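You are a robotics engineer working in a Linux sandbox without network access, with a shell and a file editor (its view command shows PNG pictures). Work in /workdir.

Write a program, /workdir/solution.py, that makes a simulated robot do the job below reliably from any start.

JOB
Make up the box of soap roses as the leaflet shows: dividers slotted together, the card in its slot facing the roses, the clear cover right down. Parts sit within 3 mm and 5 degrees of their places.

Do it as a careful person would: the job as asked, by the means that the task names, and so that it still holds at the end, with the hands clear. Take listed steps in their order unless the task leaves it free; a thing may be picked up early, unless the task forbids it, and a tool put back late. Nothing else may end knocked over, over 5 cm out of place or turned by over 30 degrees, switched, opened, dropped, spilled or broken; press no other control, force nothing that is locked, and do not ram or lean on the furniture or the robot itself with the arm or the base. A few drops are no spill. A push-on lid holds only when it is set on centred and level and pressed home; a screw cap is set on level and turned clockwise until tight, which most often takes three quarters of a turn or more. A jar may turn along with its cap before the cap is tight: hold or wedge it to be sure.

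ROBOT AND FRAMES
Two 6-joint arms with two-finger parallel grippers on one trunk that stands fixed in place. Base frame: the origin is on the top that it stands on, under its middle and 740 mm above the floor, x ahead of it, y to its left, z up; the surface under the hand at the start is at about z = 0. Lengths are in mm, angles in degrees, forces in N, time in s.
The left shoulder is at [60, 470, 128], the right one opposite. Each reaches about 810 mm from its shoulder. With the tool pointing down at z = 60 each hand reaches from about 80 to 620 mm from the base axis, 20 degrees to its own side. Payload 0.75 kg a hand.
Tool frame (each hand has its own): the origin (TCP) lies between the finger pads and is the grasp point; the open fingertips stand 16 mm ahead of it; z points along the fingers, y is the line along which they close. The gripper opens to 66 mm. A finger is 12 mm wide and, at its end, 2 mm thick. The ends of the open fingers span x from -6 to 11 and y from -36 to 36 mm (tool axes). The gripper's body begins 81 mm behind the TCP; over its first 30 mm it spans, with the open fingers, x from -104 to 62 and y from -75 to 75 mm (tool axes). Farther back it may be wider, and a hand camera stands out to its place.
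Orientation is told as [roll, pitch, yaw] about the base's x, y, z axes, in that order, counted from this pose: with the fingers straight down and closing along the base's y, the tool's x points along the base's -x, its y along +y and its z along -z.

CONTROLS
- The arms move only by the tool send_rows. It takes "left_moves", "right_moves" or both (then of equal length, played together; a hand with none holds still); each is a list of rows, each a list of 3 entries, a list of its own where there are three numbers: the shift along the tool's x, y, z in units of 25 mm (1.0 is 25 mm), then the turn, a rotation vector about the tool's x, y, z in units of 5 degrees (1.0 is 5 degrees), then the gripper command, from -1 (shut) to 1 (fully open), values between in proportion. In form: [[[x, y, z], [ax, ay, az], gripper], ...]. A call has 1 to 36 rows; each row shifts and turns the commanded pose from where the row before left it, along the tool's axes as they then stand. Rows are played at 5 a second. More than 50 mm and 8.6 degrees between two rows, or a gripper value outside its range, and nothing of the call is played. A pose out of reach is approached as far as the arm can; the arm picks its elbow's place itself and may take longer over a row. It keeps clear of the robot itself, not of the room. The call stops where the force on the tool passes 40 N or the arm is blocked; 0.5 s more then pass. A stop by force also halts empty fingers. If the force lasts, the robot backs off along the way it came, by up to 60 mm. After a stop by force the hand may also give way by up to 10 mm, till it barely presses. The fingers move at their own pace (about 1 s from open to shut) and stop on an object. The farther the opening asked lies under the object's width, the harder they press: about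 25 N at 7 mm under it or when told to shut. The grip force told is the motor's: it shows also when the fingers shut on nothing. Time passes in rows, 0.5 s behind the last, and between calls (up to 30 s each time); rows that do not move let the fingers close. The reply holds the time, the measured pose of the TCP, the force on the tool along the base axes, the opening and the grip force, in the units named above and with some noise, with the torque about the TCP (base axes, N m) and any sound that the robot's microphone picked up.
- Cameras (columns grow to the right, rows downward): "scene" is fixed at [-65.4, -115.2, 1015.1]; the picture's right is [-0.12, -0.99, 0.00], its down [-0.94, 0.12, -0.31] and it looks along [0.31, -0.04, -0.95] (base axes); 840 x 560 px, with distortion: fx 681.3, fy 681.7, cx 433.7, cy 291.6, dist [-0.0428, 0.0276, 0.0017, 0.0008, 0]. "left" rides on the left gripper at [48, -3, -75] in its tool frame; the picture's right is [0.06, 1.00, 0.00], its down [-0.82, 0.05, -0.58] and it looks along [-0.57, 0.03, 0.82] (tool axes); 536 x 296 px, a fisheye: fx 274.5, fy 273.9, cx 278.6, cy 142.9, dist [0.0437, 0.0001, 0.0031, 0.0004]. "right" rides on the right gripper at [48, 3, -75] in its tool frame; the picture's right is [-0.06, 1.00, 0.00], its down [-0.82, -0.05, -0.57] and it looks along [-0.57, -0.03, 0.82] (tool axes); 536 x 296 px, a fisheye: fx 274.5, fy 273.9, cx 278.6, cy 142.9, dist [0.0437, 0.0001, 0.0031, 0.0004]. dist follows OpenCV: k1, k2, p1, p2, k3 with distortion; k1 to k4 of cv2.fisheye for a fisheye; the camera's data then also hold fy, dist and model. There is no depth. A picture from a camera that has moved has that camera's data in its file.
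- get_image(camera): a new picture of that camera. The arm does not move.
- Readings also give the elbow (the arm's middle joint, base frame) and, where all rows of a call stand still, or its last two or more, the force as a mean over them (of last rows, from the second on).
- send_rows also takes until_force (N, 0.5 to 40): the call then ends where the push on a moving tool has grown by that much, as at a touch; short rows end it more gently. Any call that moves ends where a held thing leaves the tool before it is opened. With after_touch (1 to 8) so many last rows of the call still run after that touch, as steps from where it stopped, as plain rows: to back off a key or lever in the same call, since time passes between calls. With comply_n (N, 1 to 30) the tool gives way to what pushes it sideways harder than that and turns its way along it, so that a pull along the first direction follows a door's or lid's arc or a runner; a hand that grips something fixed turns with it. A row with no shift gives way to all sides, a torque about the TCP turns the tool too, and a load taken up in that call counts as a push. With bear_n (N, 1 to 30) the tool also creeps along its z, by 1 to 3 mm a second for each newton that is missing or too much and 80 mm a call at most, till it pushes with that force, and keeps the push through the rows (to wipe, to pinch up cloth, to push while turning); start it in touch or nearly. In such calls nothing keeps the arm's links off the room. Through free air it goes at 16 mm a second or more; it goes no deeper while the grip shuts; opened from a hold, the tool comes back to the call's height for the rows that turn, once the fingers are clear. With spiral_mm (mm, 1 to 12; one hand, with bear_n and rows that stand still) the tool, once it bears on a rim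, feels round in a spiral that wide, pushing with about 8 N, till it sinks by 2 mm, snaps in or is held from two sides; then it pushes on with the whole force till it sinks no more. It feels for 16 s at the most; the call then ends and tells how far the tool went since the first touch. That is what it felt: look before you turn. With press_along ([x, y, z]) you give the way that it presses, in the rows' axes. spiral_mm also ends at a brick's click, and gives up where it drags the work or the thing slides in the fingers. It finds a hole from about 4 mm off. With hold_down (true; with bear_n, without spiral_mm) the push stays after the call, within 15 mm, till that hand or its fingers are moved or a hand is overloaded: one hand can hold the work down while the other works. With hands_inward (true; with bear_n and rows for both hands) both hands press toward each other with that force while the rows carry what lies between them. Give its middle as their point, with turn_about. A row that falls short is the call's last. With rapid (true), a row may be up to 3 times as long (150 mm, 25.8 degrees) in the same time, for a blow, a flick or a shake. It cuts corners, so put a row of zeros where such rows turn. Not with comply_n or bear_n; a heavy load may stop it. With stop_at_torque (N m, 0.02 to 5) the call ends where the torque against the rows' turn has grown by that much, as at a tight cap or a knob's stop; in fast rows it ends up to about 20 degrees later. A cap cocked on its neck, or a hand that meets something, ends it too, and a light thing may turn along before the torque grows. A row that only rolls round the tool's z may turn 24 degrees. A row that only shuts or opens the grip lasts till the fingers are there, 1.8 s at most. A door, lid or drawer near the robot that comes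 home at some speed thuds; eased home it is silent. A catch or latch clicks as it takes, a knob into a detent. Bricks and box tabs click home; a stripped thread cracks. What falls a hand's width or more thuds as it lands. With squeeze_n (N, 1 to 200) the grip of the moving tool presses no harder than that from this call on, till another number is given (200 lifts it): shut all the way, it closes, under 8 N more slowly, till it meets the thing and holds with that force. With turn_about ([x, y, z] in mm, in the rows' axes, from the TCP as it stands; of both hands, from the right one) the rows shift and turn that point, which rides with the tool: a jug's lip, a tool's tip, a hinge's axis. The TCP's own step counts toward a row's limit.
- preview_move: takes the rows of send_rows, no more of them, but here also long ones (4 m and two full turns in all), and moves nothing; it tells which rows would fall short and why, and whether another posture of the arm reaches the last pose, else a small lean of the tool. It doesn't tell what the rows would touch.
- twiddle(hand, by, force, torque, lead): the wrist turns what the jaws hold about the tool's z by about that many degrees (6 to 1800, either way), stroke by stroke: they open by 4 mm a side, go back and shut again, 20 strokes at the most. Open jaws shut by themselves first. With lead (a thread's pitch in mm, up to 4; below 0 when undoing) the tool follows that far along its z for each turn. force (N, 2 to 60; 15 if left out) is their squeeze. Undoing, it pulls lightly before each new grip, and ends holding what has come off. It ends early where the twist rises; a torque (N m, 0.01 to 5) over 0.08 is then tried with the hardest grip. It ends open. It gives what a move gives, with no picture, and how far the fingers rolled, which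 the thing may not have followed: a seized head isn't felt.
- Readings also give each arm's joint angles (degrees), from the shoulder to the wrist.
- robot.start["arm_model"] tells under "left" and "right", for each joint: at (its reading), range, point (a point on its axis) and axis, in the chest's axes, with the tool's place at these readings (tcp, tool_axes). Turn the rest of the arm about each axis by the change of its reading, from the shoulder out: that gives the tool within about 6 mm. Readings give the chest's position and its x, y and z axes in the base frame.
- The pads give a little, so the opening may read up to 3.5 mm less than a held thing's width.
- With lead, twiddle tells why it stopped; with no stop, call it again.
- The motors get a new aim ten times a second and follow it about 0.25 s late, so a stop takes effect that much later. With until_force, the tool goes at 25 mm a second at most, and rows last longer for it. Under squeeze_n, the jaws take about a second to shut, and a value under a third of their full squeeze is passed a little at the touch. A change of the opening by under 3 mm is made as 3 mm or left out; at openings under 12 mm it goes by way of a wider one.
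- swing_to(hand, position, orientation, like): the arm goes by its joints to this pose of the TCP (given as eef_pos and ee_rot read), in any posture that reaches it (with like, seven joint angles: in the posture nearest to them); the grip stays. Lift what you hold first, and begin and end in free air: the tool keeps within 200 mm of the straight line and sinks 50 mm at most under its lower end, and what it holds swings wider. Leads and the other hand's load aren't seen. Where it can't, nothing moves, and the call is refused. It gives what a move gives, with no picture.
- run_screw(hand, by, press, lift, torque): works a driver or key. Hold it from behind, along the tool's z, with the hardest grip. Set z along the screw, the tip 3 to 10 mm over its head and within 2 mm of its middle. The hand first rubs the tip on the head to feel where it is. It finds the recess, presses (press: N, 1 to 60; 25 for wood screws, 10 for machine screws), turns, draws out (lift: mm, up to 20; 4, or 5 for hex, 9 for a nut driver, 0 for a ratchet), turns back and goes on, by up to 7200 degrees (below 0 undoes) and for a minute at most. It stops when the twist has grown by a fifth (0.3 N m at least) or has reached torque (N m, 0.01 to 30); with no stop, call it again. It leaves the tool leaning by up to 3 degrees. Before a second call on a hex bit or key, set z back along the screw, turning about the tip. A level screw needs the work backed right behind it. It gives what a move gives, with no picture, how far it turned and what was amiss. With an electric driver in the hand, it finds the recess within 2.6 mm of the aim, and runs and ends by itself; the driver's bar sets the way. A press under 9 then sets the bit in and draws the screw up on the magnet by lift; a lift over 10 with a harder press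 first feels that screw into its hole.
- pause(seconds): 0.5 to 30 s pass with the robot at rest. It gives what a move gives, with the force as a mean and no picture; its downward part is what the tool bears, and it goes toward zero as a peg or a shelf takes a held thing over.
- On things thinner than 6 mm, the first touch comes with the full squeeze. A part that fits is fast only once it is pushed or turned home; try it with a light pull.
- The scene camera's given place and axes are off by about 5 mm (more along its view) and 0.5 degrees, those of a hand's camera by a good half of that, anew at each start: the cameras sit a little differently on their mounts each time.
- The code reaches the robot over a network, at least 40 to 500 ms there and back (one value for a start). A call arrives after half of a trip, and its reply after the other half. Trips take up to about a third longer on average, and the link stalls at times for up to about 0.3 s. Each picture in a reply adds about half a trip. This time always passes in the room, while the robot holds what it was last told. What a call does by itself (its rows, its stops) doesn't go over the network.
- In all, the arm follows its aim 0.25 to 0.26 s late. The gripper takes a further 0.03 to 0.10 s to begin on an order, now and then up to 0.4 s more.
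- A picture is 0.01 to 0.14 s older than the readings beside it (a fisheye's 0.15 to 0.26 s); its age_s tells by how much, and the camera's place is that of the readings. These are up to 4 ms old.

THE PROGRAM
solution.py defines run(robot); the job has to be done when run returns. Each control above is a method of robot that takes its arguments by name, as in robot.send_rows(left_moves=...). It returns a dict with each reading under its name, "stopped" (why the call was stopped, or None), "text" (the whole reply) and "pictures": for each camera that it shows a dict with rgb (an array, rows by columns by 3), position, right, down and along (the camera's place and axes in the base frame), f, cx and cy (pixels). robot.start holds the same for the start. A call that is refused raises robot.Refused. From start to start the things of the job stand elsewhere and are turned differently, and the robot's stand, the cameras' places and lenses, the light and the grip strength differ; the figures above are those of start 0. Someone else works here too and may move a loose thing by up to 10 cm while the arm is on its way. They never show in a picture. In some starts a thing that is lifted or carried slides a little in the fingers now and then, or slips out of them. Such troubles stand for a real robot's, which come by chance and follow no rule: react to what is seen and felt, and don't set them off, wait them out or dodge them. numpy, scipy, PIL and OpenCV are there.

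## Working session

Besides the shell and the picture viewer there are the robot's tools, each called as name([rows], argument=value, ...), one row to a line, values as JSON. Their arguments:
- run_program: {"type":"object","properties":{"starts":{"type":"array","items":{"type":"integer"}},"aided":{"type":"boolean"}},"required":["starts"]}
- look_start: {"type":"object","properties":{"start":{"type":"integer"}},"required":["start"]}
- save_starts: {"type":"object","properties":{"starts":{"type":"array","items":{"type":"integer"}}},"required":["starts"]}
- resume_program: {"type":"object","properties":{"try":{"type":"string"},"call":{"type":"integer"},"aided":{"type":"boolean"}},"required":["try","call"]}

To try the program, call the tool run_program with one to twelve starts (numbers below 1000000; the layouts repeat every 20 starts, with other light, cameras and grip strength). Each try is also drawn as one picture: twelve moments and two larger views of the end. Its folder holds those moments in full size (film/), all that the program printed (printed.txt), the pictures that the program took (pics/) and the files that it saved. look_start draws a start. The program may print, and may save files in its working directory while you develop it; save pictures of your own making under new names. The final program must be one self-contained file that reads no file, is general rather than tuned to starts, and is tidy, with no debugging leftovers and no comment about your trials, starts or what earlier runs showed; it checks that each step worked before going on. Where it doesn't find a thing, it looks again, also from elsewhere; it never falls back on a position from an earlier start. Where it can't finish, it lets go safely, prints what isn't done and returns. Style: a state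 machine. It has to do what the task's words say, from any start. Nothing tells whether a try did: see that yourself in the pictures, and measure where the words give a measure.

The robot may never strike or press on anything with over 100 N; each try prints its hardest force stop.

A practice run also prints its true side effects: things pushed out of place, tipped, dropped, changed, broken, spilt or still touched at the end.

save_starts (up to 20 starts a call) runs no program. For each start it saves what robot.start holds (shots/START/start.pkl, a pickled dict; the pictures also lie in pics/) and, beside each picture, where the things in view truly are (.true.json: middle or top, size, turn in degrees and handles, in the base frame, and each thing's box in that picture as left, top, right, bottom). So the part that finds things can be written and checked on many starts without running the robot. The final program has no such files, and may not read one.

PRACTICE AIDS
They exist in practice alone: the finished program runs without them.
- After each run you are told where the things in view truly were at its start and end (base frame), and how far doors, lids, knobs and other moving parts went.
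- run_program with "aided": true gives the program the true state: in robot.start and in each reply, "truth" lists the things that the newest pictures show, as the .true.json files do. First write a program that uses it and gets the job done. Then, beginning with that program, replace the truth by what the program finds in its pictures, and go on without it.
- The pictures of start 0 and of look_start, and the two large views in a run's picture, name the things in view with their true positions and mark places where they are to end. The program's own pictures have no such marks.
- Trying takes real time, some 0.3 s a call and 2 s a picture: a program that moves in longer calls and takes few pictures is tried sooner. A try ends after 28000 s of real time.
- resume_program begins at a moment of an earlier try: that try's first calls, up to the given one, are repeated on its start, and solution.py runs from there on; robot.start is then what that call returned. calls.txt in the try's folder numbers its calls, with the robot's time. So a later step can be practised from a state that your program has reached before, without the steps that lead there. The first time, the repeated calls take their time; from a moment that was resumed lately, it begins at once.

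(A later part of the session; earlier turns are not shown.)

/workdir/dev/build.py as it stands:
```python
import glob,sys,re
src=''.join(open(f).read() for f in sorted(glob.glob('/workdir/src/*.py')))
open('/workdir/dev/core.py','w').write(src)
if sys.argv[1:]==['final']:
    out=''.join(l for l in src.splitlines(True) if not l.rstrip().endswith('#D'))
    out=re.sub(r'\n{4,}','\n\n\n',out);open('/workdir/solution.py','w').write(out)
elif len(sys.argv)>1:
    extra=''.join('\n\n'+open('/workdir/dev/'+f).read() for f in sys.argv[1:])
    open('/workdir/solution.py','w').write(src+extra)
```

```bash
cd /workdir && cat dev/log.sh; bash dev/log.sh 031_start314 120 165 | cut -c1-190; echo ------; bash dev/log.sh 031_start356 500 545 | cut -c1-190
```

```text
#!/bin/bash
# dev/log.sh RUN [from [to]] [grep -v pattern]
awk -v a=${2:-0} -v b=${3:-99999} '{if(match($0,/^\[[0-9]+\]/)){n=substr($0,2,RLENGTH-2)+0}; if(n>=a&&n<=b)print}' /workdir/runs/$1/debug.txt | grep -v '^ ' | grep -Ev "${4:-^$}" | sed 's/confirm //; s/long divider/L/g; s/short divider /S/g; s/pink rose /P/g; s/purple rose /V/g; s/ tray \[.*\]$//; s/  */ /g; s/\[ /[/g' | cut -c1-170
[120] S1 True 81/106 26/28 55/78
[122] S1 True 67/84 3/3 64/81
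[122] before grip S1 [219.8 147.9 14.1] -27.7 r0.9 p0.1 true [218.4 146.6 14. ] -27 t0
[130] down 9 [0.3 1.2 0.5]
[131] down 0 [-0.6 -0.8 -1.9]
[131] at grip [-0.6 -0.76 -1.87 -0.05 0.27 -0.03]
[132] shut 15.8 [-0.57 -0.57 -2.05 -0.15 0.17 0.03]
[135] !! the S1 is not where it should be
[135] == recover
[136] == get_ready
[136] == search
[139] tray True 115/117 45/47 70/70
[141] tray True 147/147 46/46 102/102
[141] search S1 0.93 [413.1 29.3 1. ] [3. -3.]
[141] == choose
[141] plan 2.92 S1 [-31.5 -3. ] right [-28. 0. 18. 0. -20. 0.] True
[141] == pick
[144] S1 True 81/106 26/28 55/78
[146] S1 True 76/82 3/3 73/79
[146] before grip S1 [220.3 146.9 14.2] -27.6 r1.0 p0.1 true [217.9 145.7 14. ] -27 t0
[152] down 9 [-0.4 -0.3 3.6]
[153] down 0 [-0.3 0.9 1.4]
[153] at grip [-0.28 0.91 1.36 0.04 -0.17 0.11]
[154] shut 0.8 [-0.34 0.45 0.31 -0.05 0.13 -0.03]
[156] S1 True 96/102 0/3 96/99
[156] lifted S1 [218.9 147.2 35. ] -27.8 r-0.9 p-0.0 true [214.5 150. 34. ] -27 t1
[156] == carry
[161] tray True 398/420 168/179 230/241
[161] S1 True 147/155 3/6 144/149
[161] sight S1 [-33.2 -1.5 78. ] 89.9 r-0.0 p-1.1 true [-34. -2.9 77. ] -90 t1
[161] == line_up
------
[503] == check
[504] tray True 135/142 47/48 88/94
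[504] V2 True 60/60 30/30 30/30
[504] sight V2 [-63.2 -35.8 31. ] 0.0 r0.0 p0.0 true [-63. -35.8 30. ] -73 t0
[504] misfit V2 0.86
[504] == choose
[504] == review
[508] tray True 496/610 85/137 412/473
[508] P1 True 120/120 60/60 60/60
[508] foot P1 -0.98 1.0 0.0
[508] foot P1 -0.98 1.0 0.0
[508] review P1 [0.4 -34.5 31. ] 0.0 r0.0 p-0.0 true [1.2 -35.1 31. ] 67 t0
[508] misfit P1 0.59
[508] P2 True 104/106 48/50 56/56
[508] foot P2 -0.95 1.0 0.0
[508] foot P2 -0.95 0.73 0.0
[508] review P2 [-61.9 28.5 31. ] 0.0 r0.0 p-0.0 true [-61.6 28.3 31. ] -61 t0
[508] misfit P2 1.21
[508] P3 True 98/101 45/46 53/55
[508] foot P3 -0.95 0.93 0.0
[508] foot P3 -0.95 0.68 0.0
[508] review P3 [62.3 29. 31. ] 0.0 r-0.0 p0.0 true [62.5 27.8 31. ] -23 t0
[508] misfit P3 0.66
[508] V1 True 120/120 60/60 60/60
[508] foot V1 -0.99 1.0 0.0
[508] foot V1 -0.99 1.0 0.0
[508] review V1 [0.1 28.3 31. ] 0.0 r0.0 p-0.0 true [0.4 27. 30. ] -85 t0
[508] misfit V1 0.68
[508] V2 True 85/85 46/46 39/39
[508] foot V2 -0.94 0.6 0.0
[508] foot V2 -0.94 0.78 0.0
[508] review V2 [-63.5 -36.1 31. ] 0.0 r0.0 p-0.0 true [-63. -35.8 30. ] -73 t0
[508] misfit V2 1.17
[508] V3 True 98/98 47/47 51/51
[508] foot V3 -0.94 0.62 0.0
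[508] foot V3 -0.95 1.0 0.0
[508] review V3 [62.7 -35.1 31. ] 0.0 r0.0 p-0.0 true [62.2 -35.3 30. ] -63 t0
[508] misfit V3 0.3
[508] == choose
[508] plan 0.0 cover [0. 0.] right [0. 0. 71.8 0. 0. 0. ] True
[508] == pick
[510] cover True 134/135 44/44 90/90
[513] cover None 15/17 1/2 13/15
[513] cover None 15/17 1/2 13/15 x4
[513] before grip cover [-12. 349.1 43.2] -39.8 r-3.2 p-2.0 true [-10.8 348. 42. ] -40 t4
[516] down 9 [-1. -0.7 -0. ]
[517] down 0 [-0. 2. 0.1]
[518] at grip [-0. -0.21 -1.39 0.02 0.01 0.09]
[519] shut 13.7 [-0.12 -0.74 -1.39 -0.06 0.08 0.09]
[520] STOP stopped in row 12 (right hand): the held thing left the tool; the commanded pose is now the measured one
[520] !! the right hand did not come up freely
[520] == recover
[522] == get_ready
[522] == search
[524] tray True 27/31 17/17 9/13
[527] tray True 17/20 12/12 6/9
[527] search cover 0.8 [309.23 -427.5 145.43] [2. -6.]
[527] == choose
[527] plan 1.65 cover [0. 0.] right [0. 0. 71.8 0. 0. 0. ] True
[527] == pick
[529] cover True 118/122 18/20 101/101
[531] cover True 55/56 7/7 48/49
[531] before grip cover [-8.7 355.5 43.8] -40.2 r-3.0 p-1.7 true [-7.4 354.9 42. ] -40 t4
[533] down 9 [0.2 -0.2 0. ]
[534] down 0 [-0.9 0.3 -1.3]
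[534] at grip [-0.92 0.34 -1.26 -0.04 0.08 0.34]
[535] shut 13.7 [-1.03 0.49 -1.36 0.18 0.04 0.43]
[537] cover True 42/42 5/5 37/37
[537] lifted cover [-7.6 355.7 67.7] -39.8 r3.5 p1.7 true [-7.4 354.9 66. ] -40 t4
[537] == carry
[542] tray True 152/171 59/62 93/110
[542] cover True 152/154 19/19 133/135
[542] sight cover [-0.4 3.5 131.5] -0.2 r0.6 p0.9 true [0.2 3. 131. ] 0 t1
[542] == line_up
```

```bash
cd /workdir && bash dev/log.sh 031_start343 420 470 | cut -c1-190; echo ------; bash dev/log.sh 031_start362 132 170 | cut -c1-190
```

```text
[424] tray True 163/192 49/64 114/129
[424] cover True 68/86 35/42 33/44
[424] sight cover [1.1 3.2 135.3] -0.8 r-1.2 p0.6 true [0.6 3.1 135. ] -1 t1
[424] == line_up
[429] tray True 135/183 66/83 68/100
[429] cover True 124/137 27/32 97/105
[429] sight cover [0.4 1. 86.3] -0.2 r-0.0 p0.6 true [-1.1 0.9 87. ] 0 t0
[430] down 29 [0. -0.7 -2.6]
[435] == slide_in
[436] down 24.0 [-0.8 0.8 1.8]
[437] down 19.0 [0.5 0.6 4.3]
[438] down 14.0 [1.4 1.5 6.1]
[439] tray True 80/108 32/43 48/64
[439] cover True 120/133 23/35 97/98
[439] sight cover [-0.4 1.8 73.9] -0.1 r-0.1 p2.6 true [-1.1 0.9 74. ] 0 t3
[439] slip [6.22 -5.55]
[439] !! the cover has caught on an edge
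[439] == recover
[441] == get_ready
[441] == search
[441] == carry
[447] tray True 158/192 46/61 112/131
[447] cover True 115/126 15/20 100/106
[447] sight cover [-2.4 1.8 137.8] 0.2 r0.9 p-0.9 true [-3.3 2.6 138. ] 0 t1
[447] == line_up
[451] tray True 113/187 35/50 78/137
[451] cover True 120/158 22/37 98/121
[451] sight cover [-1.9 -0.3 85.8] 0.0 r-0.6 p0.1 true [-1.1 0.9 85. ] 0 t1
[452] down 29 [-0.2 -0.3 -0.8]
[454] == slide_in
[455] down 24.0 [0.7 0.1 2.3]
[456] down 19.0 [1.1 1.1 4.5]
[457] down 14.0 [-0.6 0.7 1.8]
[458] tray True 92/114 37/44 55/70
[458] cover True 115/118 15/16 100/101
[458] sight cover [-0.8 -0.2 68.9] -0.5 r-0.0 p1.9 true [-0. 0. 69.] 0 t2
[458] slip [3.69 -4.41]
[459] down 9.0 [-0.9 -0.3 -0.1]
[460] down 4.0 [-0.7 0.4 0.2]
[461] down -1 [-0.7 -0.5 1.5]
[463] tray True 102/131 36/47 66/85
[463] cover True 128/155 31/48 96/107
[463] sight cover [-0. -0. 53.7] -0.4 r-0.2 p0.2 true [-0. 0. 54.] 1 t0
[467] == check
[469] tray True 123/157 52/64 71/94
[469] cover True 164/176 40/52 123/124
[469] sight cover [0.1 0.1 53. ] -0.3 r-0.7 p0.2 true [-0. 0. 53.] 1 t0
[469] misfit cover 1.02
[469] == choose
[469] == finish
------
[136] tray True 376/400 106/118 269/282
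[136] S1 True 137/149 36/38 101/111
[136] sight S1 [-28.9 -3.7 64.5] -90.0 r-0.4 p-1.1 true [-29.1 -3.1 65. ] -90 t1
[137] down 31 [-0.4 2. -3.2]
[143] == slide_in
[144] down 26.0 [-0.6 1. -1.2]
[145] down 20.6 [-0.6 0.2 2. ]
[146] down 15.2 [0.6 -0.3 1.9]
[147] tray True 228/237 43/45 185/192
[147] S1 True 74/76 22/22 52/54
[147] sight S1 [-32.1 -2.1 39.1] 90.0 r-0.4 p4.5 true [-31.3 -2.6 39. ] -90 t5
[147] slip [2.6 -7.29]
[147] !! the S1 has caught on an edge
[147] == recover
[149] == get_ready
[149] == search
[149] == carry
[154] tray True 368/401 107/112 261/289
[154] S1 True 127/136 27/30 100/106
[154] sight S1 [-30. -4. 73.3] 89.9 r0.1 p1.2 true [-29.8 -4.3 74. ] -90 t1
[154] == line_up
[158] tray True 342/374 99/103 244/270
[158] S1 True 129/134 27/30 102/104
[158] sight S1 [-31.1 -2.9 62. ] -89.8 r-0.1 p-0.1 true [-30.3 -2.4 63. ] -90 t1
[159] down 31 [-0.5 -0. 0.2]
[159] == slide_in
[160] down 26.0 [-0.7 -0.1 1.4]
[161] down 20.6 [-0.4 -1.2 3.7]
[162] down 15.2 [0.3 -0.7 4.6]
[163] tray True 208/226 45/47 163/179
[163] S1 True 86/92 32/34 54/58
[163] sight S1 [-30.7 -2.8 45.2] 89.9 r-0.1 p-1.1 true [-30.3 -2.4 45. ] -90 t1
[163] slip [-0.26 1.8 ]
[164] down 9.8 [0.1 0.2 2. ]
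[165] down 4.4 [0.8 -0.8 2.5]
[166] down -1 [0.6 -1.3 4.7]
[167] down -3.5 [-0.2 -0.9 2.8]
[169] tray True 298/332 92/105 206/227
[169] S1 True 84/100 10/10 74/90
[169] sight S1 [-31.4 -3.2 24.7] -89.9 r-1.1 p0.2 true [-32.3 -2.9 24. ] -90 t1
```

```bash
cd /workdir && python dev/build.py final && python dev/lint.py && wc -l solution.py && sed -n 1,470p solution.py
```

```text
undefined set()
no such attr set()
unused {'__add__'}
long []
2113 solution.py
"""Makes up the box of soap roses: dividers, card, roses and cover, in the leaflet's order.

The arms' readings are off by degrees, so every hand-camera picture is fitted to edge models of
the fingers and the parts. One Kalman filter holds the arms' errors and the parts' poses.
Lengths are in mm and angles in degrees; a pose is a 4 x 4 matrix.
"""
import collections
import contextlib
import copy
import dataclasses
import itertools

import cv2
import numpy as np
from scipy.ndimage import map_coordinates

HANDS = ("left", "right")
OTHER = {"left": "right", "right": "left"}


class Trouble(Exception):
    """A step did not work out as planned."""


class OutOfReach(Trouble):
    """An arm cannot get to where it is wanted."""


class Lost(Trouble):
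    """A thing is not where it should be."""

    def __init__(self, name):
        super().__init__(f"the {name} is not where it should be")
        self.name = name


# ---------------------------------------------------------------- poses

def pose(shift=(0, 0, 0), turn=(0, 0, 0)):
    T = np.eye(4)
    T[:3, :3] = cv2.Rodrigues(np.radians(np.array(turn, float)))[0]
    T[:3, 3] = shift
    return T


def pose6(v):
    return pose(v[:3], v[3:6])


def turn(x=0.0, y=0.0, z=0.0):
    return pose(turn=(0, 0, z)) @ pose(turn=(0, y, 0)) @ pose(turn=(x, 0, 0))


def inverse(T):
    U = np.eye(4)
    U[:3, :3] = T[:3, :3].T
    U[:3, 3] = -T[:3, :3].T @ T[:3, 3]
    return U


def apply(T, points):
    return np.asarray(points, float) @ T[:3, :3].T + T[:3, 3]


def rotation_vector(R):
    v = np.array([R[2, 1] - R[1, 2], R[0, 2] - R[2, 0], R[1, 0] - R[0, 1]]) / 2
    sine, cosine = np.linalg.norm(v), (R[0, 0] + R[1, 1] + R[2, 2] - 1) / 2
    if cosine < -0.99:
        return np.degrees(cv2.Rodrigues(np.ascontiguousarray(R[:3, :3]))[0].ravel())
    return np.degrees(v * np.arctan2(sine, cosine) / max(sine, 1e-12))


def twist(T):
    return np.r_[T[:3, 3], rotation_vector(T)]


def difference(A, B):
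    """The shift and the turn, along the base axes, that take pose B to pose A."""
    return np.r_[A[:3, 3] - B[:3, 3], rotation_vector(A[:3, :3] @ B[:3, :3].T)]


def between(A, B, share):
    d = difference(B, A) * share
    T = pose(turn=d[3:]) @ A
    T[:3, 3] = A[:3, 3] + d[:3]
    return T


def raised(T, height):
    return pose((0, 0, height)) @ T


def heading(T):
    return np.degrees(np.arctan2(T[1, 0], T[0, 0]))


def wrap(angle, period=360.0):
    return (angle + period / 2) % period - period / 2


def unit(v):
    return v / np.maximum(np.linalg.norm(v, axis=-1, keepdims=True), 1e-12)


def norm(v):
    return np.linalg.norm(v, axis=-1)


def lattice(*axes):
    return np.stack(np.meshgrid(*axes, indexing="ij"), -1).reshape(-1, len(axes)).astype(float)


def circle(radius, z, count=12):
    angles = np.arange(count) * 2 * np.pi / count
    return np.c_[radius * np.cos(angles), radius * np.sin(angles), np.full(count, z)]


def round_about(axis):
    """Directions all round an axis, square to it."""
    return circle(1, 0, 60) @ np.linalg.svd(axis[None])[2][[1, 2, 0]]


DOWN = np.diag([-1.0, 1.0, -1.0, 1.0])


def tool_pose(position, yaw=0.0, lean=0.0):
    """The tool pointing down, its camera looking towards yaw, leant so that it points ahead."""
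    return pose(position) @ turn(y=-lean, z=yaw) @ DOWN


def read_pose(reply, hand):
    return pose(reply[hand + "_eef_pos"]) @ turn(*reply[hand + "_ee_rot"]) @ DOWN


def frame_of(origin, axes):
    u, _, v = np.linalg.svd(np.transpose(axes))
    T = pose(origin)
    T[:3, :3] = u @ v
    return T


def camera_pose(data):
    return frame_of(data["position"], [data["right"], data["down"], data["along"]])


class Chain:
    """An arm's six joints as the robot describes them."""
    JOINTS = [0, 1, 3, 4, 5, 6]

    def __init__(self, start, hand):
        model = start["arm_model"][hand]
        chest = frame_of(start["chest position"], start["chest axes"])
        self.zero = np.array(model["at"])[self.JOINTS]
        self.limits = np.array(model["range"])[self.JOINTS]
        self.points = apply(chest, np.array(model["point"])[self.JOINTS])
        self.axes = unit(np.array(model["axis"])[self.JOINTS] @ chest[:3, :3].T)
        self.tool = chest @ frame_of(model["tcp"], model["tool_axes"])
        self.shoulder = self.points[1]
        self.mount = inverse(read_pose(start, hand)) @ camera_pose(start["pictures"][hand])

    def frames(self, q):
        """The tool's pose, and each joint's axis and a point on it."""
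        T, axes, points = np.eye(4), np.empty((6, 3)), np.empty((6, 3))
        for j, angle in enumerate(q - self.zero):
            axes[j] = T[:3, :3] @ self.axes[j]
            points[j] = T[:3, :3] @ self.points[j] + T[:3, 3]
            step = pose(turn=self.axes[j] * angle)
            step[:3, 3] = self.points[j] - step[:3, :3] @ self.points[j]
            T = T @ step
        return T @ self.tool, axes, points

    def forward(self, q):
        return self.frames(q)[0]

    def jacobian(self, q):
        T, axes, points = self.frames(q)
        return T, np.r_[np.radians(np.cross(axes, T[:3, 3] - points)).T, axes.T]

    def solve(self, T, q):
        """The joint angles near q that give the pose T, or None."""
        q = np.array(q, float)
        for _ in range(25):
            now, J = self.jacobian(q)
            error = difference(T, now)
            if np.abs(error).max() < 2e-3:
                return q
            step = np.linalg.solve(J.T @ J + 1e-4 * np.eye(6), J.T @ error)
            q += step * min(1.0, 20 / np.abs(step).max())
        return None

    def reach(self, T):
        """The joint angles that give the pose T with the elbow up, or None."""
        q = self.zero.copy()
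        for j, vector in ((0, lambda U: U[:3, 3] - self.shoulder), (5, lambda U: U[:3, 0])):
            now, axes, _ = self.frames(q)
            a, b = (np.cross(axes[j], vector(U)) for U in (now, T))
            q[j] += np.degrees(np.arctan2(np.cross(a, b) @ axes[j], a @ b))
        q = self.solve(T, q)
        return None if q is None else wrap(q)

    def leverage(self, q):
        """The hand's lever about each joint, in units of the forearm's length."""
        T, axes, points = self.frames(q)
        arms = apply(T, (0, 0, -90)) - points
        return (arms[:, 0] * axes[:, 1] - arms[:, 1] * axes[:, 0]) / 300


# ---------------------------------------------------------------- the things and their shapes

class Shape:
    """Boxes that make up a thing, and sample points on the edges that may show as its outline."""
    roughness = 0.0

    def __init__(self, colour):
        self.colour = colour
        self.boxes, self.colours = np.empty((0, 6)), np.empty(0, "U6")
        self.points, self.tangents, self.tints = np.empty((0, 3)), np.empty((0, 3)), np.empty(0, "U6")

    def box(self, a, b, colour=None):
        self.boxes = np.vstack([self.boxes, np.r_[np.minimum(a, b), np.maximum(a, b)]])
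        self.colours = np.append(self.colours, colour or self.colour)

    def edge(self, a, b, step=4.0, colour=None):
        a, b = np.array(a, float), np.array(b, float)
        count = max(1, round(norm(b - a) / step))
        shares = (np.arange(count) + 0.5) / count
        self.points = np.vstack([self.points, a + shares[:, None] * (b - a)])
        self.tangents = np.vstack([self.tangents, np.tile(unit(b - a), (count, 1))])
        self.tints = np.append(self.tints, [colour or self.colour] * count)

    def ring(self, x, front, back, z, step=4.0, colour=None):
        corners = [(-x, front, z), (x, front, z), (x, back, z), (-x, back, z)]
        for a, b in zip(corners, corners[1:] + corners[:1]):
            self.edge(a, b, step, colour)

    def samples(self, eye):
        return self.points, self.tangents, self.tints

    def refine(self, points):
        """Where sample points truly lie."""
        return points

    def hit(self, eye, rays, through="clear"):
        """For each ray, the distance to the first box that it meets, and that box's colour."""
        solid = self.colours != through
        boxes, colours = self.boxes[solid], self.colours[solid]
        with np.errstate(divide="ignore", invalid="ignore"):
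            a, b = (boxes[:, :3] - eye) / rays[:, None], (boxes[:, 3:] - eye) / rays[:, None]
        enter, leave = np.minimum(a, b).max(2), np.maximum(a, b).min(2)
        enter[(enter > leave) | (enter < 0)] = np.inf
        return enter.min(1), colours[enter.argmin(1)]

    def distance(self, points):
        """How far each point is from the thing; below 0 inside it."""
        out = np.maximum(self.boxes[:, :3] - points[:, None], points[:, None] - self.boxes[:, 3:])
        return (norm(np.maximum(out, 0)) + np.minimum(out.max(2), 0)).min(1)

    def underside(self):
        low, high = self.boxes[:, :3].min(0), self.boxes[:, 3:].max(0)
        return lattice(np.linspace(low[0], high[0], 9), np.linspace(low[1], high[1], 5), [low[2]])


class Rose:
    """A rose's petals show as a ball, which is flat on top and flares a little under that."""
    middle, radius, roughness = np.array([0.0, 0.0, 27.0]), 23.1, 1.6
    rises = (-0.6, -0.3, -0.1, 0.1, 0.35, 0.5, 0.7, 0.8, 0.9)
    bulges = {"pink": (0.3, -0.6, -0.1, 0.5, 1.2, 0.3, -1.2, -2.3, -3.8),
              "purple": (0.1, -0.8, -0.9, -0.3, 0.4, -0.3, -1.2, -2.2, -4.0)}

    def __init__(self, colour):
        self.colour = colour

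    def refine(self, points):
        outward = unit(points - self.middle)
        return points + outward * np.interp(outward[:, 2:], self.rises, self.bulges[self.colour])

    def samples(self, eye):
        sight = self.middle - eye
        sine = min(self.radius / norm(sight), 0.99)
        outward = round_about(sight)
        points = self.middle + self.radius * (np.sqrt(1 - sine ** 2) * outward - sine * unit(sight))
        return points, np.cross(unit(sight), outward), np.full(len(points), self.colour)

    def hit(self, eye, rays):
        sight = self.middle - eye
        along = rays @ sight
        inside = self.radius ** 2 - sight @ sight + along ** 2
        distance = np.where((inside > -1e-6) & (along > 0), along - np.sqrt(np.abs(inside)), np.inf)
        return distance, np.full(len(rays), self.colour)

    def distance(self, points):
        return norm(points - (0, 0, 24)) - self.radius

    def underside(self):
        return circle(18, 0)


# The board's axes: from the middle of the long divider's clips, x along them, y towards the leaflet.
BOARD_TOP, BOARD_LOW, BOARD_HIGH = 9.0, np.array([-330, -240]), np.array([330, 30])
LEAFLET_FOOT, LEAFLET_SLOPE = 47.0, 0.36
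TALLEST = 105.0

# The tray's axes: x along its length, y towards the card's pocket, z up from its foot.
INNER, FRONT, BACK, MIDDLE, POCKET = 94.0, -66.0, 60.0, -3.0, 64.0
FLOOR, LEDGE, RIM, PITCH = 10.5, 10.0, 36.0, 63.0
COVER_TOP = 68.8
CREAM = np.array([1.083, 1.0, 0.869])   # the colour of the tray's floor


def tray_shape():
    s = Shape("black")
    s.box((-INNER, FRONT, 1), (INNER, BACK, FLOOR), "cream")
    s.box((-102, -74, 0), (102, 74, LEDGE))
    for x, y, height in ((95.7, 67.8, RIM), (97.0, 69.1, RIM - 4)):
        s.ring(x, -y, y, height)
        for side, face in ((-1, FRONT), (1, BACK)):
            s.box((-x, face, 0), (x, side * y, height))
            s.box((side * INNER, -y, 0), (side * x, y, height))
    for corner in itertools.product((-x, x), (-y, y)):
        s.edge((*corner, LEDGE + 2), (*corner, RIM - 5))
    for height in (FLOOR, RIM):
        s.ring(INNER, FRONT, BACK, height)
    for height in (0, LEDGE):
        s.ring(102, -74, 74, height, 6.0)
    guides = [((side * INNER, MIDDLE, 0), (-side, 0, 0)) for side in (-1, 1)]
    guides += [((side * PITCH / 2, y, 0), (0, way, 0)) for side in (-1, 1) for y, way in ((FRONT, 1), (BACK, -1))]
    for foot, inward in guides:
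        out, across = np.array(inward) * 4.0, np.cross(inward, (0, 0, 1))
        low, high = np.array([0, 0, FLOOR]), np.array([0, 0, RIM - 8])
        for side in (-1, 1):
            a, b = foot + across * side * 1.5, foot + across * side * 4.8
            s.box(a + low, b + out + high + (0, 0, 3))
            s.edge(a + out + low, b + out + low)
            for p in (a, b):
                s.edge(p + low + out * 0.3, p + out + low, 2.0)
                s.edge(p + out + low, p + out + high, 3.0)
    return s


def plate_shape(colour, length, thickness, height, notches=()):
    """An upright plate along x, with its foot at z = 0; notches are (x, z0, z1)."""
    s = Shape(colour)
    s.length, s.height = length, height
    x, y = length / 2, thickness / 2
    cuts = [-x] + [n[0] + side * 1.4 for n in notches for side in (-1, 1)] + [x]
    for i, (x0, x1) in enumerate(zip(cuts, cuts[1:])):
        if i % 2:
            _, z0, z1 = notches[i // 2]
            s.box((x0, -y, 0 if z0 else z1), (x1, y, z0 if z0 else height))
            for xe, ye in itertools.product((x0, x1), (-y, y)):
                s.edge((xe, ye, z0 + 3), (xe, ye, z1 - 4), 3.0)
            continue
        s.box((x0, -y, 0), (x1, y, height))
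        for ye, z in itertools.product((-y, y), (0, height)):
            s.edge((x0 + 3, ye, z), (x1 - 3, ye, z), 3.0)
    for xe in (-x, x):
        for ye in (-y, y):
            s.edge((xe, ye, 3), (xe, ye, height - 1), 2.0)
        s.edge((xe, -0.3, height), (xe, 0.3, height), 0.2)
    return s


def card_shape():
    """The card's outline is lost against the leaflet, but the red dot on its face is not."""
    s = plate_shape("white", 72, 1, 58)
    dot, outward = np.array([0, -0.55, 23]), circle(1, 0, 48)[:, [0, 2, 1]]
    for corner in 5.7 * outward[1:12]:
        s.box(dot - corner, dot + corner + (0, 0.05, 0), "red")
    for a, b in zip(outward, np.roll(outward, 1, 0)):
        s.edge(dot + 5.5 * a, dot + 5.5 * b, colour="red")
    return s


def cover_shape():
    """The clear cover shows by its ribbon, which runs over the top and down both ends, and by its gilt rim."""
    s = Shape("red")
    x, y, top, band, s.length = 100.15, 5.9, COVER_TOP, (-0.4, 4.4), 200
    s.box((-100, -72, 0), (100, 72, top), "clear")
    s.box((-x, -y, top - 0.2), (x, y, top))
    s.box((-37, -17, top), (37, 17, 87), "other")
    for z in band:
        s.ring(100.1, -72.1, 72.1, z, 7.0, "gold")
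    for end in (-1, 1):
        s.box((end * 100.1, -72.1, band[0]), (end * 100, 72.1, band[1]), "gold")
        s.box((-100.1, end * 72.1, band[0]), (100.1, end * 72, band[1]), "gold")
        s.box((end * x, -y, 0), (end * (x - 0.2), y, top))
        s.edge((end * x, 2 - y, top), (end * x, y - 2, top), 1.5)
        for side in (-y, y):
            s.edge((end * 39, side, top), (end * (x - 2), side, top), 2.5)
            s.edge((end * x, side, 4), (end * x, side, top - 2), 3.0)
    return s


def cells(*places):
    return [pose((column * PITCH, MIDDLE + row * 32, FLOOR)) for column, row in places]


# The leaflet's steps: each kind of part, its shape, and its seats in the tray's frame.
STEPS = {
    "long divider": (plate_shape("gold", 187, 2, 28, [(side * PITCH / 2, 14, 28) for side in (-1, 1)]),
                     [pose((0, MIDDLE, FLOOR))]),
    "short divider": (plate_shape("gold", 125, 2, 28, [(0, 0, 14)]),
                      [pose((side * PITCH / 2, MIDDLE, FLOOR), (0, 0, 90)) for side in (-1, 1)]),
    "card": (card_shape(), [pose((0, POCKET, FLOOR))]),
    "pink rose": (Rose("pink"), cells((-1, 1), (1, 1), (0, -1))),
    "purple rose": (Rose("purple"), cells((0, 1), (-1, -1), (1, -1))),
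    "cover": (cover_shape(), [pose((0, 0, LEDGE))]),
}
KIND = {f"{kind} {i + 1}" if len(seats) > 1 else kind: kind
        for kind, (_, seats) in STEPS.items() for i in range(len(seats))}
SHAPES = {"tray": tray_shape(), **{name: STEPS[kind][0] for name, kind in KIND.items()}}


# ---------------------------------------------------------------- the hand's shape

FINGER_TIP = np.array([2.6, 0.0, 16.0])
FULL_OPENING = 66.0

# Convex pieces of one finger, with y counted from its inner face.
FINGER_PIECES = (
    [(7.7, 0, 16), (-2.5, 0, 16), (7.7, 1.7, 16), (-2.5, 1.7, 16),
     (17, 4.5, -30.6), (-19.3, 4.7, -30.6), (17, 21.6, -30.6), (-19.3, 21.6, -30.6)],
    [(-19.3, 4.7, -30.6), (-30, 7.7, -60), (-30, 30, -60), (5, 7.7, -62), (5, 30, -62), (10, 21, -30.6)],
    [(23.6, 6, -43), (23.6, 19.5, -43), (25, 23, -50), (24, 24.5, -57), (24, 7, -57), (17, 21.6, -31),
     (12, 26, -60), (12, 7, -60)],
    [(22, 7, -58), (22, 23, -58), (22, 27, -74), (22, 8, -74), (0, 27, -70), (0, 8, -70)])
FINGER_SKIN = np.vstack([np.linspace(FINGER_PIECES[0][:4], FINGER_PIECES[0][4:], 18).reshape(-1, 3),
                         *FINGER_PIECES[1:]])
BODY_SKIN = np.vstack([lattice(np.linspace(-110, 68, 9), np.linspace(-81, 81, 8), [-75]),
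                       lattice([-110, 68], [-81, 0, 81], [-130]), lattice([48, 70], [-24, 0, 24], [-58])])


def hand_points(opening):
    finger = FINGER_SKIN + (0, opening / 2, 0)
    return np.vstack([finger, finger * (1, -1, 1), BODY_SKIN])


def hand_shape():
    """Boxes round a nearly shut hand, as it hides things from the other hand's camera."""
    s = Shape("other")
    s.box((-7, -8, 4), (11, 8, 18))
    s.box((-13, -15, -12), (15, 15, 4))
    s.box((-30, -30, -81), (28, 30, -12))
    s.box((-104, -75, -200), (62, 75, -75))
    return s


HAND_SHAPE = hand_shape()


def finger_edges(opening):
    """Points on the fingers' straight outline edges, their tangents, and the way into the finger."""
    lines = (((5.6, 0.1, 16), (-0.4, 0.1, 16), 5, (0, 1, 0)),
             ((-4.3, 0.63, 10.7), (-25.2, 6.4, -47.3), 24, (0, 1, 0)),
             ((8.2, 2.85, 13.2), (15.2, 17.6, -21.3), 16, (-1, 0, 0)))
    points, tangents, inward = [], [], []
    for side, (a, b, count, into) in itertools.product((-1, 1), lines):
        mirror = np.array([1, side, 1])
        points.append((np.linspace(a, b, count) + (0, opening / 2, 0)) * mirror)
        tangents.append(np.tile(unit(np.subtract(b, a)) * mirror, (count, 1)))
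        inward.append(np.tile(into * mirror, (count, 1)))
    return np.vstack(points), np.vstack(tangents), np.vstack(inward)


# ---------------------------------------------------------------- pictures

def ramp(value, zero, one):
    return np.clip((value - zero) / (one - zero), 0, 1).astype(np.float32)
```

```bash
cd /workdir && sed -n 470,890p solution.py
```

```text
def spread(image, width):
    return cv2.dilate(image, np.ones((width, width), np.uint8))


def narrow(image, width):
    """How far the image rises above its surroundings in places narrower than the width."""
    return cv2.morphologyEx(image, cv2.MORPH_TOPHAT, np.ones((width, width), np.uint8))


class Picture:
    """A hand camera's picture with its fisheye model and the arm's readings at that time."""

    def __init__(self, data, hand, joints, opening, gains):
        self.hand, self.joints, self.opening = hand, np.array(joints), opening
        self.rgb = np.asarray(data["rgb"] * gains, np.float32)
        self.size = np.array(self.rgb.shape[1::-1])
        self.focal = np.array([data["f"], data["fy"]])
        self.centre = np.array([data["cx"], data["cy"]])
        self.dist = np.asarray(data["dist"], float)
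        self.camera = None
        self.free = None
        red, green, blue = np.moveaxis(self.rgb, 2, 0)
        self.level = np.percentile(red[:len(red) // 3], 70)
        logs = np.log(cv2.GaussianBlur(self.rgb, (0, 0), 0.7) + 8)
        warm, yellow = logs[..., 0] - logs[..., 1], logs[..., 1] - logs[..., 2]
        bright, pale = logs[..., 0] - np.log(self.level + 8), logs[..., 1:].mean(2)
        woody = (np.abs(warm - 0.24) < 0.1) & (np.abs(yellow - 0.32) < 0.12) & (bright > -0.7)
        wood = np.median(yellow[woody]) if woody.sum() > 2000 else 0.28
        glare, cool = ramp(self.rgb.min(2), 170, 230), (green + 2 * blue) / 3
        self.dazzle = glare - narrow(glare, 7)
        blank = cool + narrow(-cool, 3)     # the card without its print; in shade it is darker than what is behind it
        self.channels = {"dark": [-red], "black": [0.6 * blue - red], "white": [blank, -0.5 * blank],
                         "gold": [green - np.exp(wood) * blue + 0.35 * self.gleam(green, 13),
                                  0.2 * self.level * narrow(glare, 13)],
                         "red": [red - 1.25 * green, 0.3 * (red - 1.25 * (green - self.gleam(blue, 41)))]}
        self.masks = {
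            "gold": ramp(yellow - wood, 0.17, 0.3) * ramp(warm - 0.6 * yellow, 0.05, -0.05),
            "pink": ramp(warm, 0.16, 0.26) * ramp(warm, 1.1, 0.95) * ramp(yellow, 0.1, 0.0)
            * ramp(warm + yellow, 0.02, 0.12),
            "purple": ramp(yellow, -0.3, -0.45) * ramp(warm + yellow, 0.02, -0.1),
            "green": ramp(warm, -0.05, -0.2) * ramp(yellow, 0.15, 0.3),
            "red": ramp(warm, 0.65, 0.9) * ramp(warm + yellow, 0.5, 0.7),
            "white": ramp(pale - cv2.GaussianBlur(pale, (0, 0), 16), -0.02, 0.06) * ramp(yellow / wood, 0.85, 0.7)}
        paper = spread(self.masks["white"], 7) * (spread(self.masks["red"], 9) < 0.8)
        self.masks["ink"] = ramp(narrow(warm - yellow, 15), 0.07, 0.16) * paper
        self.masks["script"] = spread(self.masks["ink"], 3)
        self.channels.update({colour: [self.masks[colour] * self.level] for colour in ("pink", "purple")})

    def gleam(self, channel, width):
        """How much brighter than their surroundings narrow things are; a sheen takes their colour away."""
        return np.maximum(narrow(channel, width) - 0.15 * self.level, 0)

    def stretch(self, angle):
        return 1 + angle ** 2 * np.polyval(self.dist[::-1], angle ** 2)

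    def project(self, points):
        radius = norm(points[..., :2]) + 1e-9
        angle = np.arctan2(radius, points[..., 2])
        scale = np.minimum(angle, 1.6) * self.stretch(np.minimum(angle, 1.6)) / radius
        return points[..., :2] * scale[..., None] * self.focal + self.centre

    def rays(self, pixels):
        flat = (np.asarray(pixels, float) - self.centre) / self.focal
        radius = norm(flat) + 1e-9
        angle = radius
        for _ in range(5):
            angle = radius / self.stretch(angle)
        return np.concatenate([flat * (np.sin(angle) / radius)[..., None], np.cos(angle)[..., None]], -1)

    def inside(self, pixels, margin=3):
        return ((pixels >= margin) & (pixels <= self.size - 1 - margin)).all(-1)

    def clear(self, pixels):
        """Which pixels lie in the picture and off the hand's own fingers."""
        column, row = np.moveaxis(np.clip(np.rint(pixels), 0, self.size - 1).astype(int), -1, 0)
        return self.inside(pixels) & self.free[row, column]

    def dazzled(self, pixels):
        """Which pixels lie in a broad glare."""
        return map_coordinates(self.dazzle, pixels.T[::-1], order=1, mode="nearest") > 0.5

    def mask_fingers(self, mount, margin):
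        mask = np.zeros(self.rgb.shape[:2], np.uint8)
        for side, piece in itertools.product((-1, 1), FINGER_PIECES):
            corners = (np.array(piece) + (0, self.opening / 2, 0)) * (1, side, 1)
            filled = np.linspace(corners[:, None], corners[None], 5).reshape(-1, 3)
            pixels = np.rint(self.project(apply(inverse(mount), filled))).astype(np.int32)
            cv2.fillConvexPoly(mask, cv2.convexHull(pixels), 1)
        disc = cv2.getStructuringElement(cv2.MORPH_ELLIPSE, (2 * margin + 1,) * 2)
        self.free = cv2.dilate(mask, disc) == 0

    def pixels(self, points):
        """Where points of the base frame show."""
        return self.project(apply(inverse(self.camera), points))

    def on_plane(self, pixels, z):
        rays = self.rays(pixels) @ self.camera[:3, :3].T
        return self.camera[:3, 3] + rays * ((z - self.camera[2, 3]) / np.minimum(rays[..., 2:], -1e-3))

    def sample(self, points, image=None):
        """The image's values at points of the base frame, and which of these are in sight."""
        pixels = self.pixels(points)
        image = self.rgb if image is None else image
        grid = pixels.astype(np.float32).reshape(-1, pixels.shape[-2], 2)
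        values = cv2.remap(image, grid, None, cv2.INTER_LINEAR, borderMode=cv2.BORDER_REPLICATE)
        return values.reshape(pixels.shape[:-1] + image.shape[2:]), self.clear(pixels)

    def find_edges(self, colour, pixels, normals, reach):
        """Along each normal, which points out of the thing: the offset and the size of the best step."""
        span = np.ceil(np.max(reach)) + 2
        steps = np.arange(-span, span + 0.1, 0.5)
        line = pixels[:, None] + normals[:, None] * steps[:, None]
        along = normals[:, None, ::-1] * (1, -1)
        spots = np.stack([line - along, line, line + along])
        profiles = np.array([map_coordinates(channel, [spots[..., 1], spots[..., 0]], order=1, mode="nearest").mean(0)
                             for channel in self.channels[colour]])
        drop, steps = (profiles[..., :-4] - profiles[..., 4:]).max(0), steps[2:-2]
        before, here, after = drop[:, :-2], drop[:, 1:-1], drop[:, 2:]
        share = steps[1:-1] / np.reshape(reach, (-1, 1))
        peaks = (here >= before) & (here >= after) & (np.abs(share) <= 1)
        merit = np.where(peaks, here * np.exp(-0.4 * share ** 2), 0)
        at = np.arange(len(pixels)), merit.argmax(1)
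        bend = np.minimum(before[at] - 2 * here[at] + after[at], -1e-6)
        offset = steps[1:-1][at[1]] + 0.25 * np.clip((before[at] - after[at]) / bend, -1, 1)
        return offset, np.where(merit[at] > 0, here[at], 0) / self.level


# ---------------------------------------------------------------- the filter

ARM_SIGMA = np.r_[3, 1.5, 2, 4, 4, 3,                  # joint offsets
                  0, 0.4, 0.4, 0.4, 0.4, 0,            # sag of each joint
                  2.2, 1.8, 3.5, 0.25, 0.25, 0.25,     # camera mount
                  4, 4, 2, 0.6, 0.6, 0]                # foot of the arm
ARM_DRIFT = 0.015
JOINT_NOISE = np.array([0.04, 0.04, 0.04, 0.06, 0.06, 0.06])
STANDING = np.array([1, 1, 0.003, 0.002, 0.002, 0.6])
LEAST_STEP = {"dark": 0.13, "black": 0.04, "gold": 0.05, "white": 0.08, "red": 0.08,
              "pink": 0.3, "purple": 0.3}


class Fit:
    """How well a thing's outline matched: counts of all its points, of those that fix its x, and its y."""

    def __init__(self, expected=np.zeros(3), matched=np.zeros(3)):
        self.expected, self.matched = expected, matched
        self.merit = matched[0] / (expected[0] + 20)

    def __add__(self, other):
        return Fit(self.expected + other.expected, self.matched + other.matched)

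    @property
    def there(self):
        """Whether the thing is there; None if too little of it shows to tell."""
        if self.expected[0] < 20:
            return None
        if (self.matched > self.expected * (0.5, 0.3, 0.3) + (3, -3, -3)).all():
            return True
        return False if self.matched[0] < 0.3 * self.expected[0] else None


class World:
    """Joint offsets, sag and camera mount of both arms, and the poses of the parts, in one filter."""

    def __init__(self, chains):
        self.chains = chains
        sizes = [(hand, len(ARM_SIGMA)) for hand in HANDS] + [(name, 6) for name in SHAPES]
        sizes += [(hand + " play", 6) for hand in HANDS]
        ends = np.cumsum([size for _, size in sizes])
        self.slots = {name: np.arange(end - size, end) for (name, size), end in zip(sizes, ends)}
        self.x, self.P = np.zeros(ends[-1]), np.zeros((ends[-1], ends[-1]))
        self.joints = {hand: chains[hand].zero for hand in HANDS}
        self.anchors, self.holders = {}, {}
        self.fixtures = set()       # the dividers that are in, whose outlines count as the tray's
        for hand in HANDS:
            self.reset(hand, ARM_SIGMA)
            self.reset(hand + " play", JOINT_NOISE)

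    def clone(self):
        twin = copy.copy(self)
        for name in ("x", "P", "joints", "anchors", "holders"):
            setattr(twin, name, copy.copy(getattr(self, name)))
        return twin

    def adopt(self, twin):
        vars(self).update(vars(twin))

    def reset(self, name, sigma):
        i = self.slots[name]
        self.x[i], self.P[i, :], self.P[:, i] = 0, 0, 0
        self.loosen(name, sigma)

    def loosen(self, name, sigma):
        """Allows for an unseen change; a part that is held turns about the fingertips."""
        i, change = self.slots[name][:len(sigma)], np.diag(sigma).astype(float)
        if self.holders.get(name) in HANDS:
            change[:3, 3:] = np.cross(apply(inverse(self.anchors[name]), FINGER_TIP), np.radians(change[3:, 3:])).T
        self.P[np.ix_(i, i)] += change @ change.T

    def sigma(self, name):
        return np.sqrt(np.abs(np.diag(self.P)[self.slots[name]]))

    def read(self, hand, T, rough):
        """Takes the joint angles from the tool's pose as read, which is told more finely than they are."""
        solved = self.chains[hand].solve(T, rough)
        self.moved(hand, rough if solved is None or np.abs(solved - rough).max() > 2 else solved)

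    def moved(self, hand, joints):
        travel = np.abs(joints - self.joints[hand])
        self.loosen(hand, ARM_DRIFT * np.sqrt(travel + travel.mean()))
        kept, play = np.exp(-travel / 0.5), self.slots[hand + " play"]
        self.x[play] *= kept
        self.P[play, :] *= kept[:, None]
        self.P[:, play] *= kept
        self.loosen(hand + " play", JOINT_NOISE * np.sqrt(1 - kept ** 2))
        self.joints[hand] = joints

    def put(self, name, T, sigma, holder=None):
        """Sets a part's pose in the frame of what it rides with."""
        self.anchors[name], self.holders[name] = T, holder
        self.reset(name, sigma)

    def forget(self, name):
        self.anchors.pop(name, None)
        self.holders.pop(name, None)
        self.fixtures.discard(name)

    def joint_error(self, hand, q, x=None):
        x = self.x if x is None else x
        arm = x[self.slots[hand]]
        return arm[:6] + arm[6:12] * self.chains[hand].leverage(q) + x[self.slots[hand + " play"]]

    def foot(self, hand, x=None):
        x = self.x if x is None else x
        shoulder = pose(self.chains[hand].shoulder)
        return shoulder @ pose6(x[self.slots[hand][18:]]) @ inverse(shoulder)

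    def tool(self, hand, x=None, q=None):
        q = self.joints[hand] if q is None else q
        return self.foot(hand, x) @ self.chains[hand].forward(q + self.joint_error(hand, q, x))

    def readings_for(self, hand, T, near=None):
        """The joint readings at which the tool truly has the pose T, or None."""
        chain, T = self.chains[hand], inverse(self.foot(hand)) @ T
        q = chain.reach(T) if near is None else chain.solve(T, near)
        return None if q is None else q - self.joint_error(hand, q - self.x[self.slots[hand][:6]])

    def mount(self, hand, x=None):
        x = self.x if x is None else x
        return self.chains[hand].mount @ pose6(x[self.slots[hand][12:18]])

    def grip(self, name, x=None):
        x = self.x if x is None else x
        return self.anchors[name] @ pose6(x[self.slots[name]])

    def frame(self, holder, x=None):
        """The pose of what a part rides with: a hand, the tray, or the table (None)."""
        return np.eye(4) if not holder else self.tool(holder, x) if holder in HANDS else self.grip(holder, x)

    def pose(self, name):
        return self.frame(self.holders[name]) @ self.grip(name)

    def in_camera(self, hand, names, x):
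        """The poses of the named parts (None: the hand's own tool) in that hand's camera frame."""
        frames = {h: self.frame(h, x) for h in {hand} | {self.holders[name] for name in names if name}}
        camera = inverse(frames[hand] @ self.mount(hand, x))
        return {name: camera @ frames[self.holders[name]] @ self.grip(name, x) if name
                else camera @ frames[hand] for name in names}

    def register(self, picture):
        hand = picture.hand
        picture.camera = self.tool(hand, q=picture.joints) @ self.mount(hand)
        picture.mask_fingers(self.mount(hand), 3 if self.sigma(hand)[12:15].max() < 1 else 12)

    def cast(self, hand, poses, rays):
        """Distance and colour name of the first known thing along rays in the camera frame."""
        depth, colours = np.full(len(rays), np.inf), np.full(len(rays), "", "U6")
        solids = [(T, SHAPES[name]) for name, T in poses.items() if name]
        camera = inverse(self.tool(hand) @ self.mount(hand))
        solids.append((camera @ self.tool(OTHER[hand]), HAND_SHAPE))
        for T, shape in solids:
            distance, colour = shape.hit(inverse(T)[:3, 3], rays @ T[:3, :3])
            nearer = distance < depth
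            depth[nearer], colours[nearer] = distance[nearer], colour[nearer]
        return depth, colours

    def outline(self, picture, name, poses):
        """The sample points that should show as the thing's outline, their outward normals, colours and worth."""
        T, eye = poses[name], inverse(poses[name])[:3, 3]
        if name:
            points, tangents, tints = SHAPES[name].samples(eye)
        else:
            points, tangents, inward = finger_edges(picture.opening)
        seen = apply(T, points)
        pixels = picture.project(seen)
        along = picture.project(apply(T, points + 0.1 * tangents)) - pixels
        normals = unit(along)[:, ::-1] * (1, -1)
        if not name:
            into = picture.project(apply(T, points + 0.1 * inward)) - pixels
            keep = picture.inside(pixels)
            normals *= -np.sign((into * normals).sum(1))[:, None]
            return points[keep], normals[keep], np.full(keep.sum(), "dark"), np.ones(keep.sum())
        keep = picture.clear(pixels) & (norm(along) * norm(seen) > 4)
        points, seen, pixels, normals, tints = (values[keep] for values in (points, seen, pixels, normals, tints))
        probes = pixels + normals * np.array([0, -0.4, 0.4, -1.6, 1.6])[:, None, None]
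        depth, colours = self.cast(picture.hand, poses, picture.rays(probes.reshape(-1, 2)))
        depth, colours = depth.reshape(5, -1), colours.reshape(5, -1)
        own = colours == tints
        keep = (depth[0] > norm(seen) - 1) & (own[1] != own[2]) & (own[1] == own[3]) & (own[2] == own[4])
        keep &= (colours != "other").all(0)
        shaded = np.isin(colours, ("cream", "pink", "purple")).any(0) & (name == "tray" and bool(self.fixtures))
        worth = np.where(shaded | (tints == "gold") & (name == "cover"), 0.25, 1)
        if "cover" in poses:    # it dims what lies behind it, and its rim may be taken for a divider
            cover, U = SHAPES["cover"], inverse(poses["cover"])
            behind = cover.hit(U[:3, 3], unit(seen) @ U[:3, :3].T, through="")[0] < norm(seen) - 3
            worth[behind] *= 0.3 if name == "cover" else 0.6
            if name in self.fixtures:
                rim = picture.project(apply(poses["cover"], cover.points[cover.tints == "gold"]))
                keep &= norm(pixels[:, None] - rim).min(1) > 9
        normals *= np.where(own[1], 1, -1)[:, None]
        return SHAPES[name].refine(points[keep]), normals[keep], tints[keep], worth[keep]

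    def fit(self, picture, thing, reach=12, guess=None):
        """Refines the filter by a thing's outline (None: the fingers') and rates the match."""
        hand, now = picture.hand, self.joints[picture.hand]
        names = [thing] + sorted(self.fixtures if thing == "tray" else ())
        self.moved(hand, picture.joints)
        prior, x = self.P, self.x.copy()
        if guess is not None:
            x[self.slots[thing]] = twist(inverse(self.anchors[thing]) @ guess)
        known = [None] + list(self.anchors)
        poses = self.in_camera(hand, known, x)
        blocks = {hand} | {self.holders[n] for n in names if n and self.holders[n]}
        blocks |= {b + " play" for b in blocks if b in HANDS} | {n for n in names if n}
        slopes = {name: np.zeros((6, len(x))) for name in names}
        for i in np.concatenate([self.slots[b] for b in blocks]):
            nudged = self.in_camera(hand, names, x + 0.01 * (np.arange(len(x)) == i))
            for name in names:
                slopes[name][:, i] = twist(inverse(poses[name]) @ nudged[name]) / 0.01
        self.register(picture)
        for limit in (reach, reach * 0.7, reach * 0.45, reach * 0.3, 2.5, 2.5):
            matches = {name: self.match(picture, name, poses, slopes[name], limit) for name in names}
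            for _ in range(3):
                H, g, total = np.zeros_like(prior), np.zeros(len(x)), Fit()
                for name, (points, normals, targets, scale, slack, counts, expected) in matches.items():
                    misses = ((targets - picture.project(apply(poses[name], points))) * normals).sum(1)
                    J = edge_slopes(picture, poses[name], points, normals) @ slopes[name]
                    weights = 1 / (1 + (misses / scale) ** 2) ** 2 / scale ** 2 / max(1, len(points) / 100)
                    H += J.T @ (J * weights[:, None])
                    g += J.T @ (weights * (misses + J @ (x - self.x)))
                    share = 1 if name == thing else 0.5
                    total += Fit(share * expected, share * counts[np.abs(misses) < slack].sum(0))
                P = np.linalg.solve(np.eye(len(x)) + prior @ H, prior)
                x = self.x + P @ g
                poses = self.in_camera(hand, known, x)
        self.x, self.P = x, (P + P.T) / 2
        self.register(picture)
        self.moved(hand, now)
        return total

    def find_mount(self, pictures):
        """Finds how a camera sits on its hand by where the open fingers show in its pictures."""
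        hand, scores = pictures[0].hand, 0
        shifts = lattice(*[np.arange(-half, half + 0.1, 0.6) for half in (7.8, 6.6, 12.6)])
        poses = self.in_camera(hand, [None], self.x)
        for picture in pictures:
            points, normals, *_ = self.outline(picture, None, poses)
            pixels = picture.project(apply(poses[None], points) - shifts[:, None]).astype(np.float32)
            soft = cv2.GaussianBlur(picture.rgb, (0, 0), 1)
            vivid = soft[..., 0] + 2 * np.ptp(soft, axis=2)     # the fingers are dark and have no colour
            outer, inner = (cv2.remap(vivid, pixels + np.float32(side * normals), None, cv2.INTER_LINEAR,
                                      borderMode=cv2.BORDER_REPLICATE) for side in (2, -2))
            scores = scores + np.clip((outer - inner) / picture.level, -0.7, 0.7).sum(1)
        place = self.slots[hand][12:15]
        self.x[place], self.P[place, place] = shifts[scores.argmax()], 0.7 ** 2
        for picture in pictures:
            self.fit(picture, None, 6)

    def choose(self, pictures, name, candidates, sigma):
        """Adopts the candidate pose whose outline suits the pictures best; returns its fits."""
        trials = []
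        for T in candidates:
            twin = self.clone()
            twin.put(name, T, sigma)
            trials.append((sum((twin.fit(picture, name, 16) for picture in pictures), Fit()), twin))
        trials.sort(key=lambda trial: -trial[0].merit)
        self.adopt(trials[0][1])
        return [fit for fit, _ in trials]

    def match(self, picture, name, poses, slopes, limit):
        """Outline points with the picture's edges next to them, how far to trust these, and their counts."""
        points, normals, tints, worth = self.outline(picture, name, poses)
        seen = apply(poses[name], points)
        pixels = picture.project(seen)
        if not len(points):
            return points, normals, pixels, np.ones(0), 1, np.zeros((0, 3)), np.zeros(3)
        roughness = SHAPES[name].roughness if name else 0
        slack = max(1.2, 1.5 * roughness * picture.focal[0] / norm(seen).mean())
        worth = worth * ((tints == "white") | ~picture.dazzled(pixels - 1.5 * normals))
        own = edge_slopes(picture, poses[name], points, normals)
        counts, J = np.c_[np.ones(len(own)), unit(own[:, :2]) ** 2] * worth[:, None], own @ slopes
        reach = np.clip(np.minimum(3 * np.sqrt(((J @ self.P) * J).sum(1)), limit), 2.2 * slack, None)
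        offsets, found = np.zeros(len(points)), np.zeros(len(points), bool)
        for colour in np.unique(tints):
            alike = tints == colour
            offsets[alike], steps = picture.find_edges(colour, pixels[alike], normals[alike], reach[alike])
            found[alike] = steps > LEAST_STEP[colour]
        targets = pixels + normals * offsets[:, None]
        scale = np.maximum(0.7, (reach - 1.5) * 0.7)
        return points[found], normals[found], targets[found], scale[found], slack, counts[found], counts.sum(0)


def edge_slopes(picture, T, points, normals):
    """How far each outline point moves along its normal for a small twist of the thing."""
    pixels = picture.project(apply(T, points))
    moves = np.stack([picture.project(apply(T, points + 0.01 * axis)) - pixels for axis in np.eye(3)], 2)
    shift = np.einsum("nk,nkj->nj", normals, moves) / 0.01
    return np.c_[shift, np.radians(np.cross(points, shift))]


# ---------------------------------------------------------------- finding things
```

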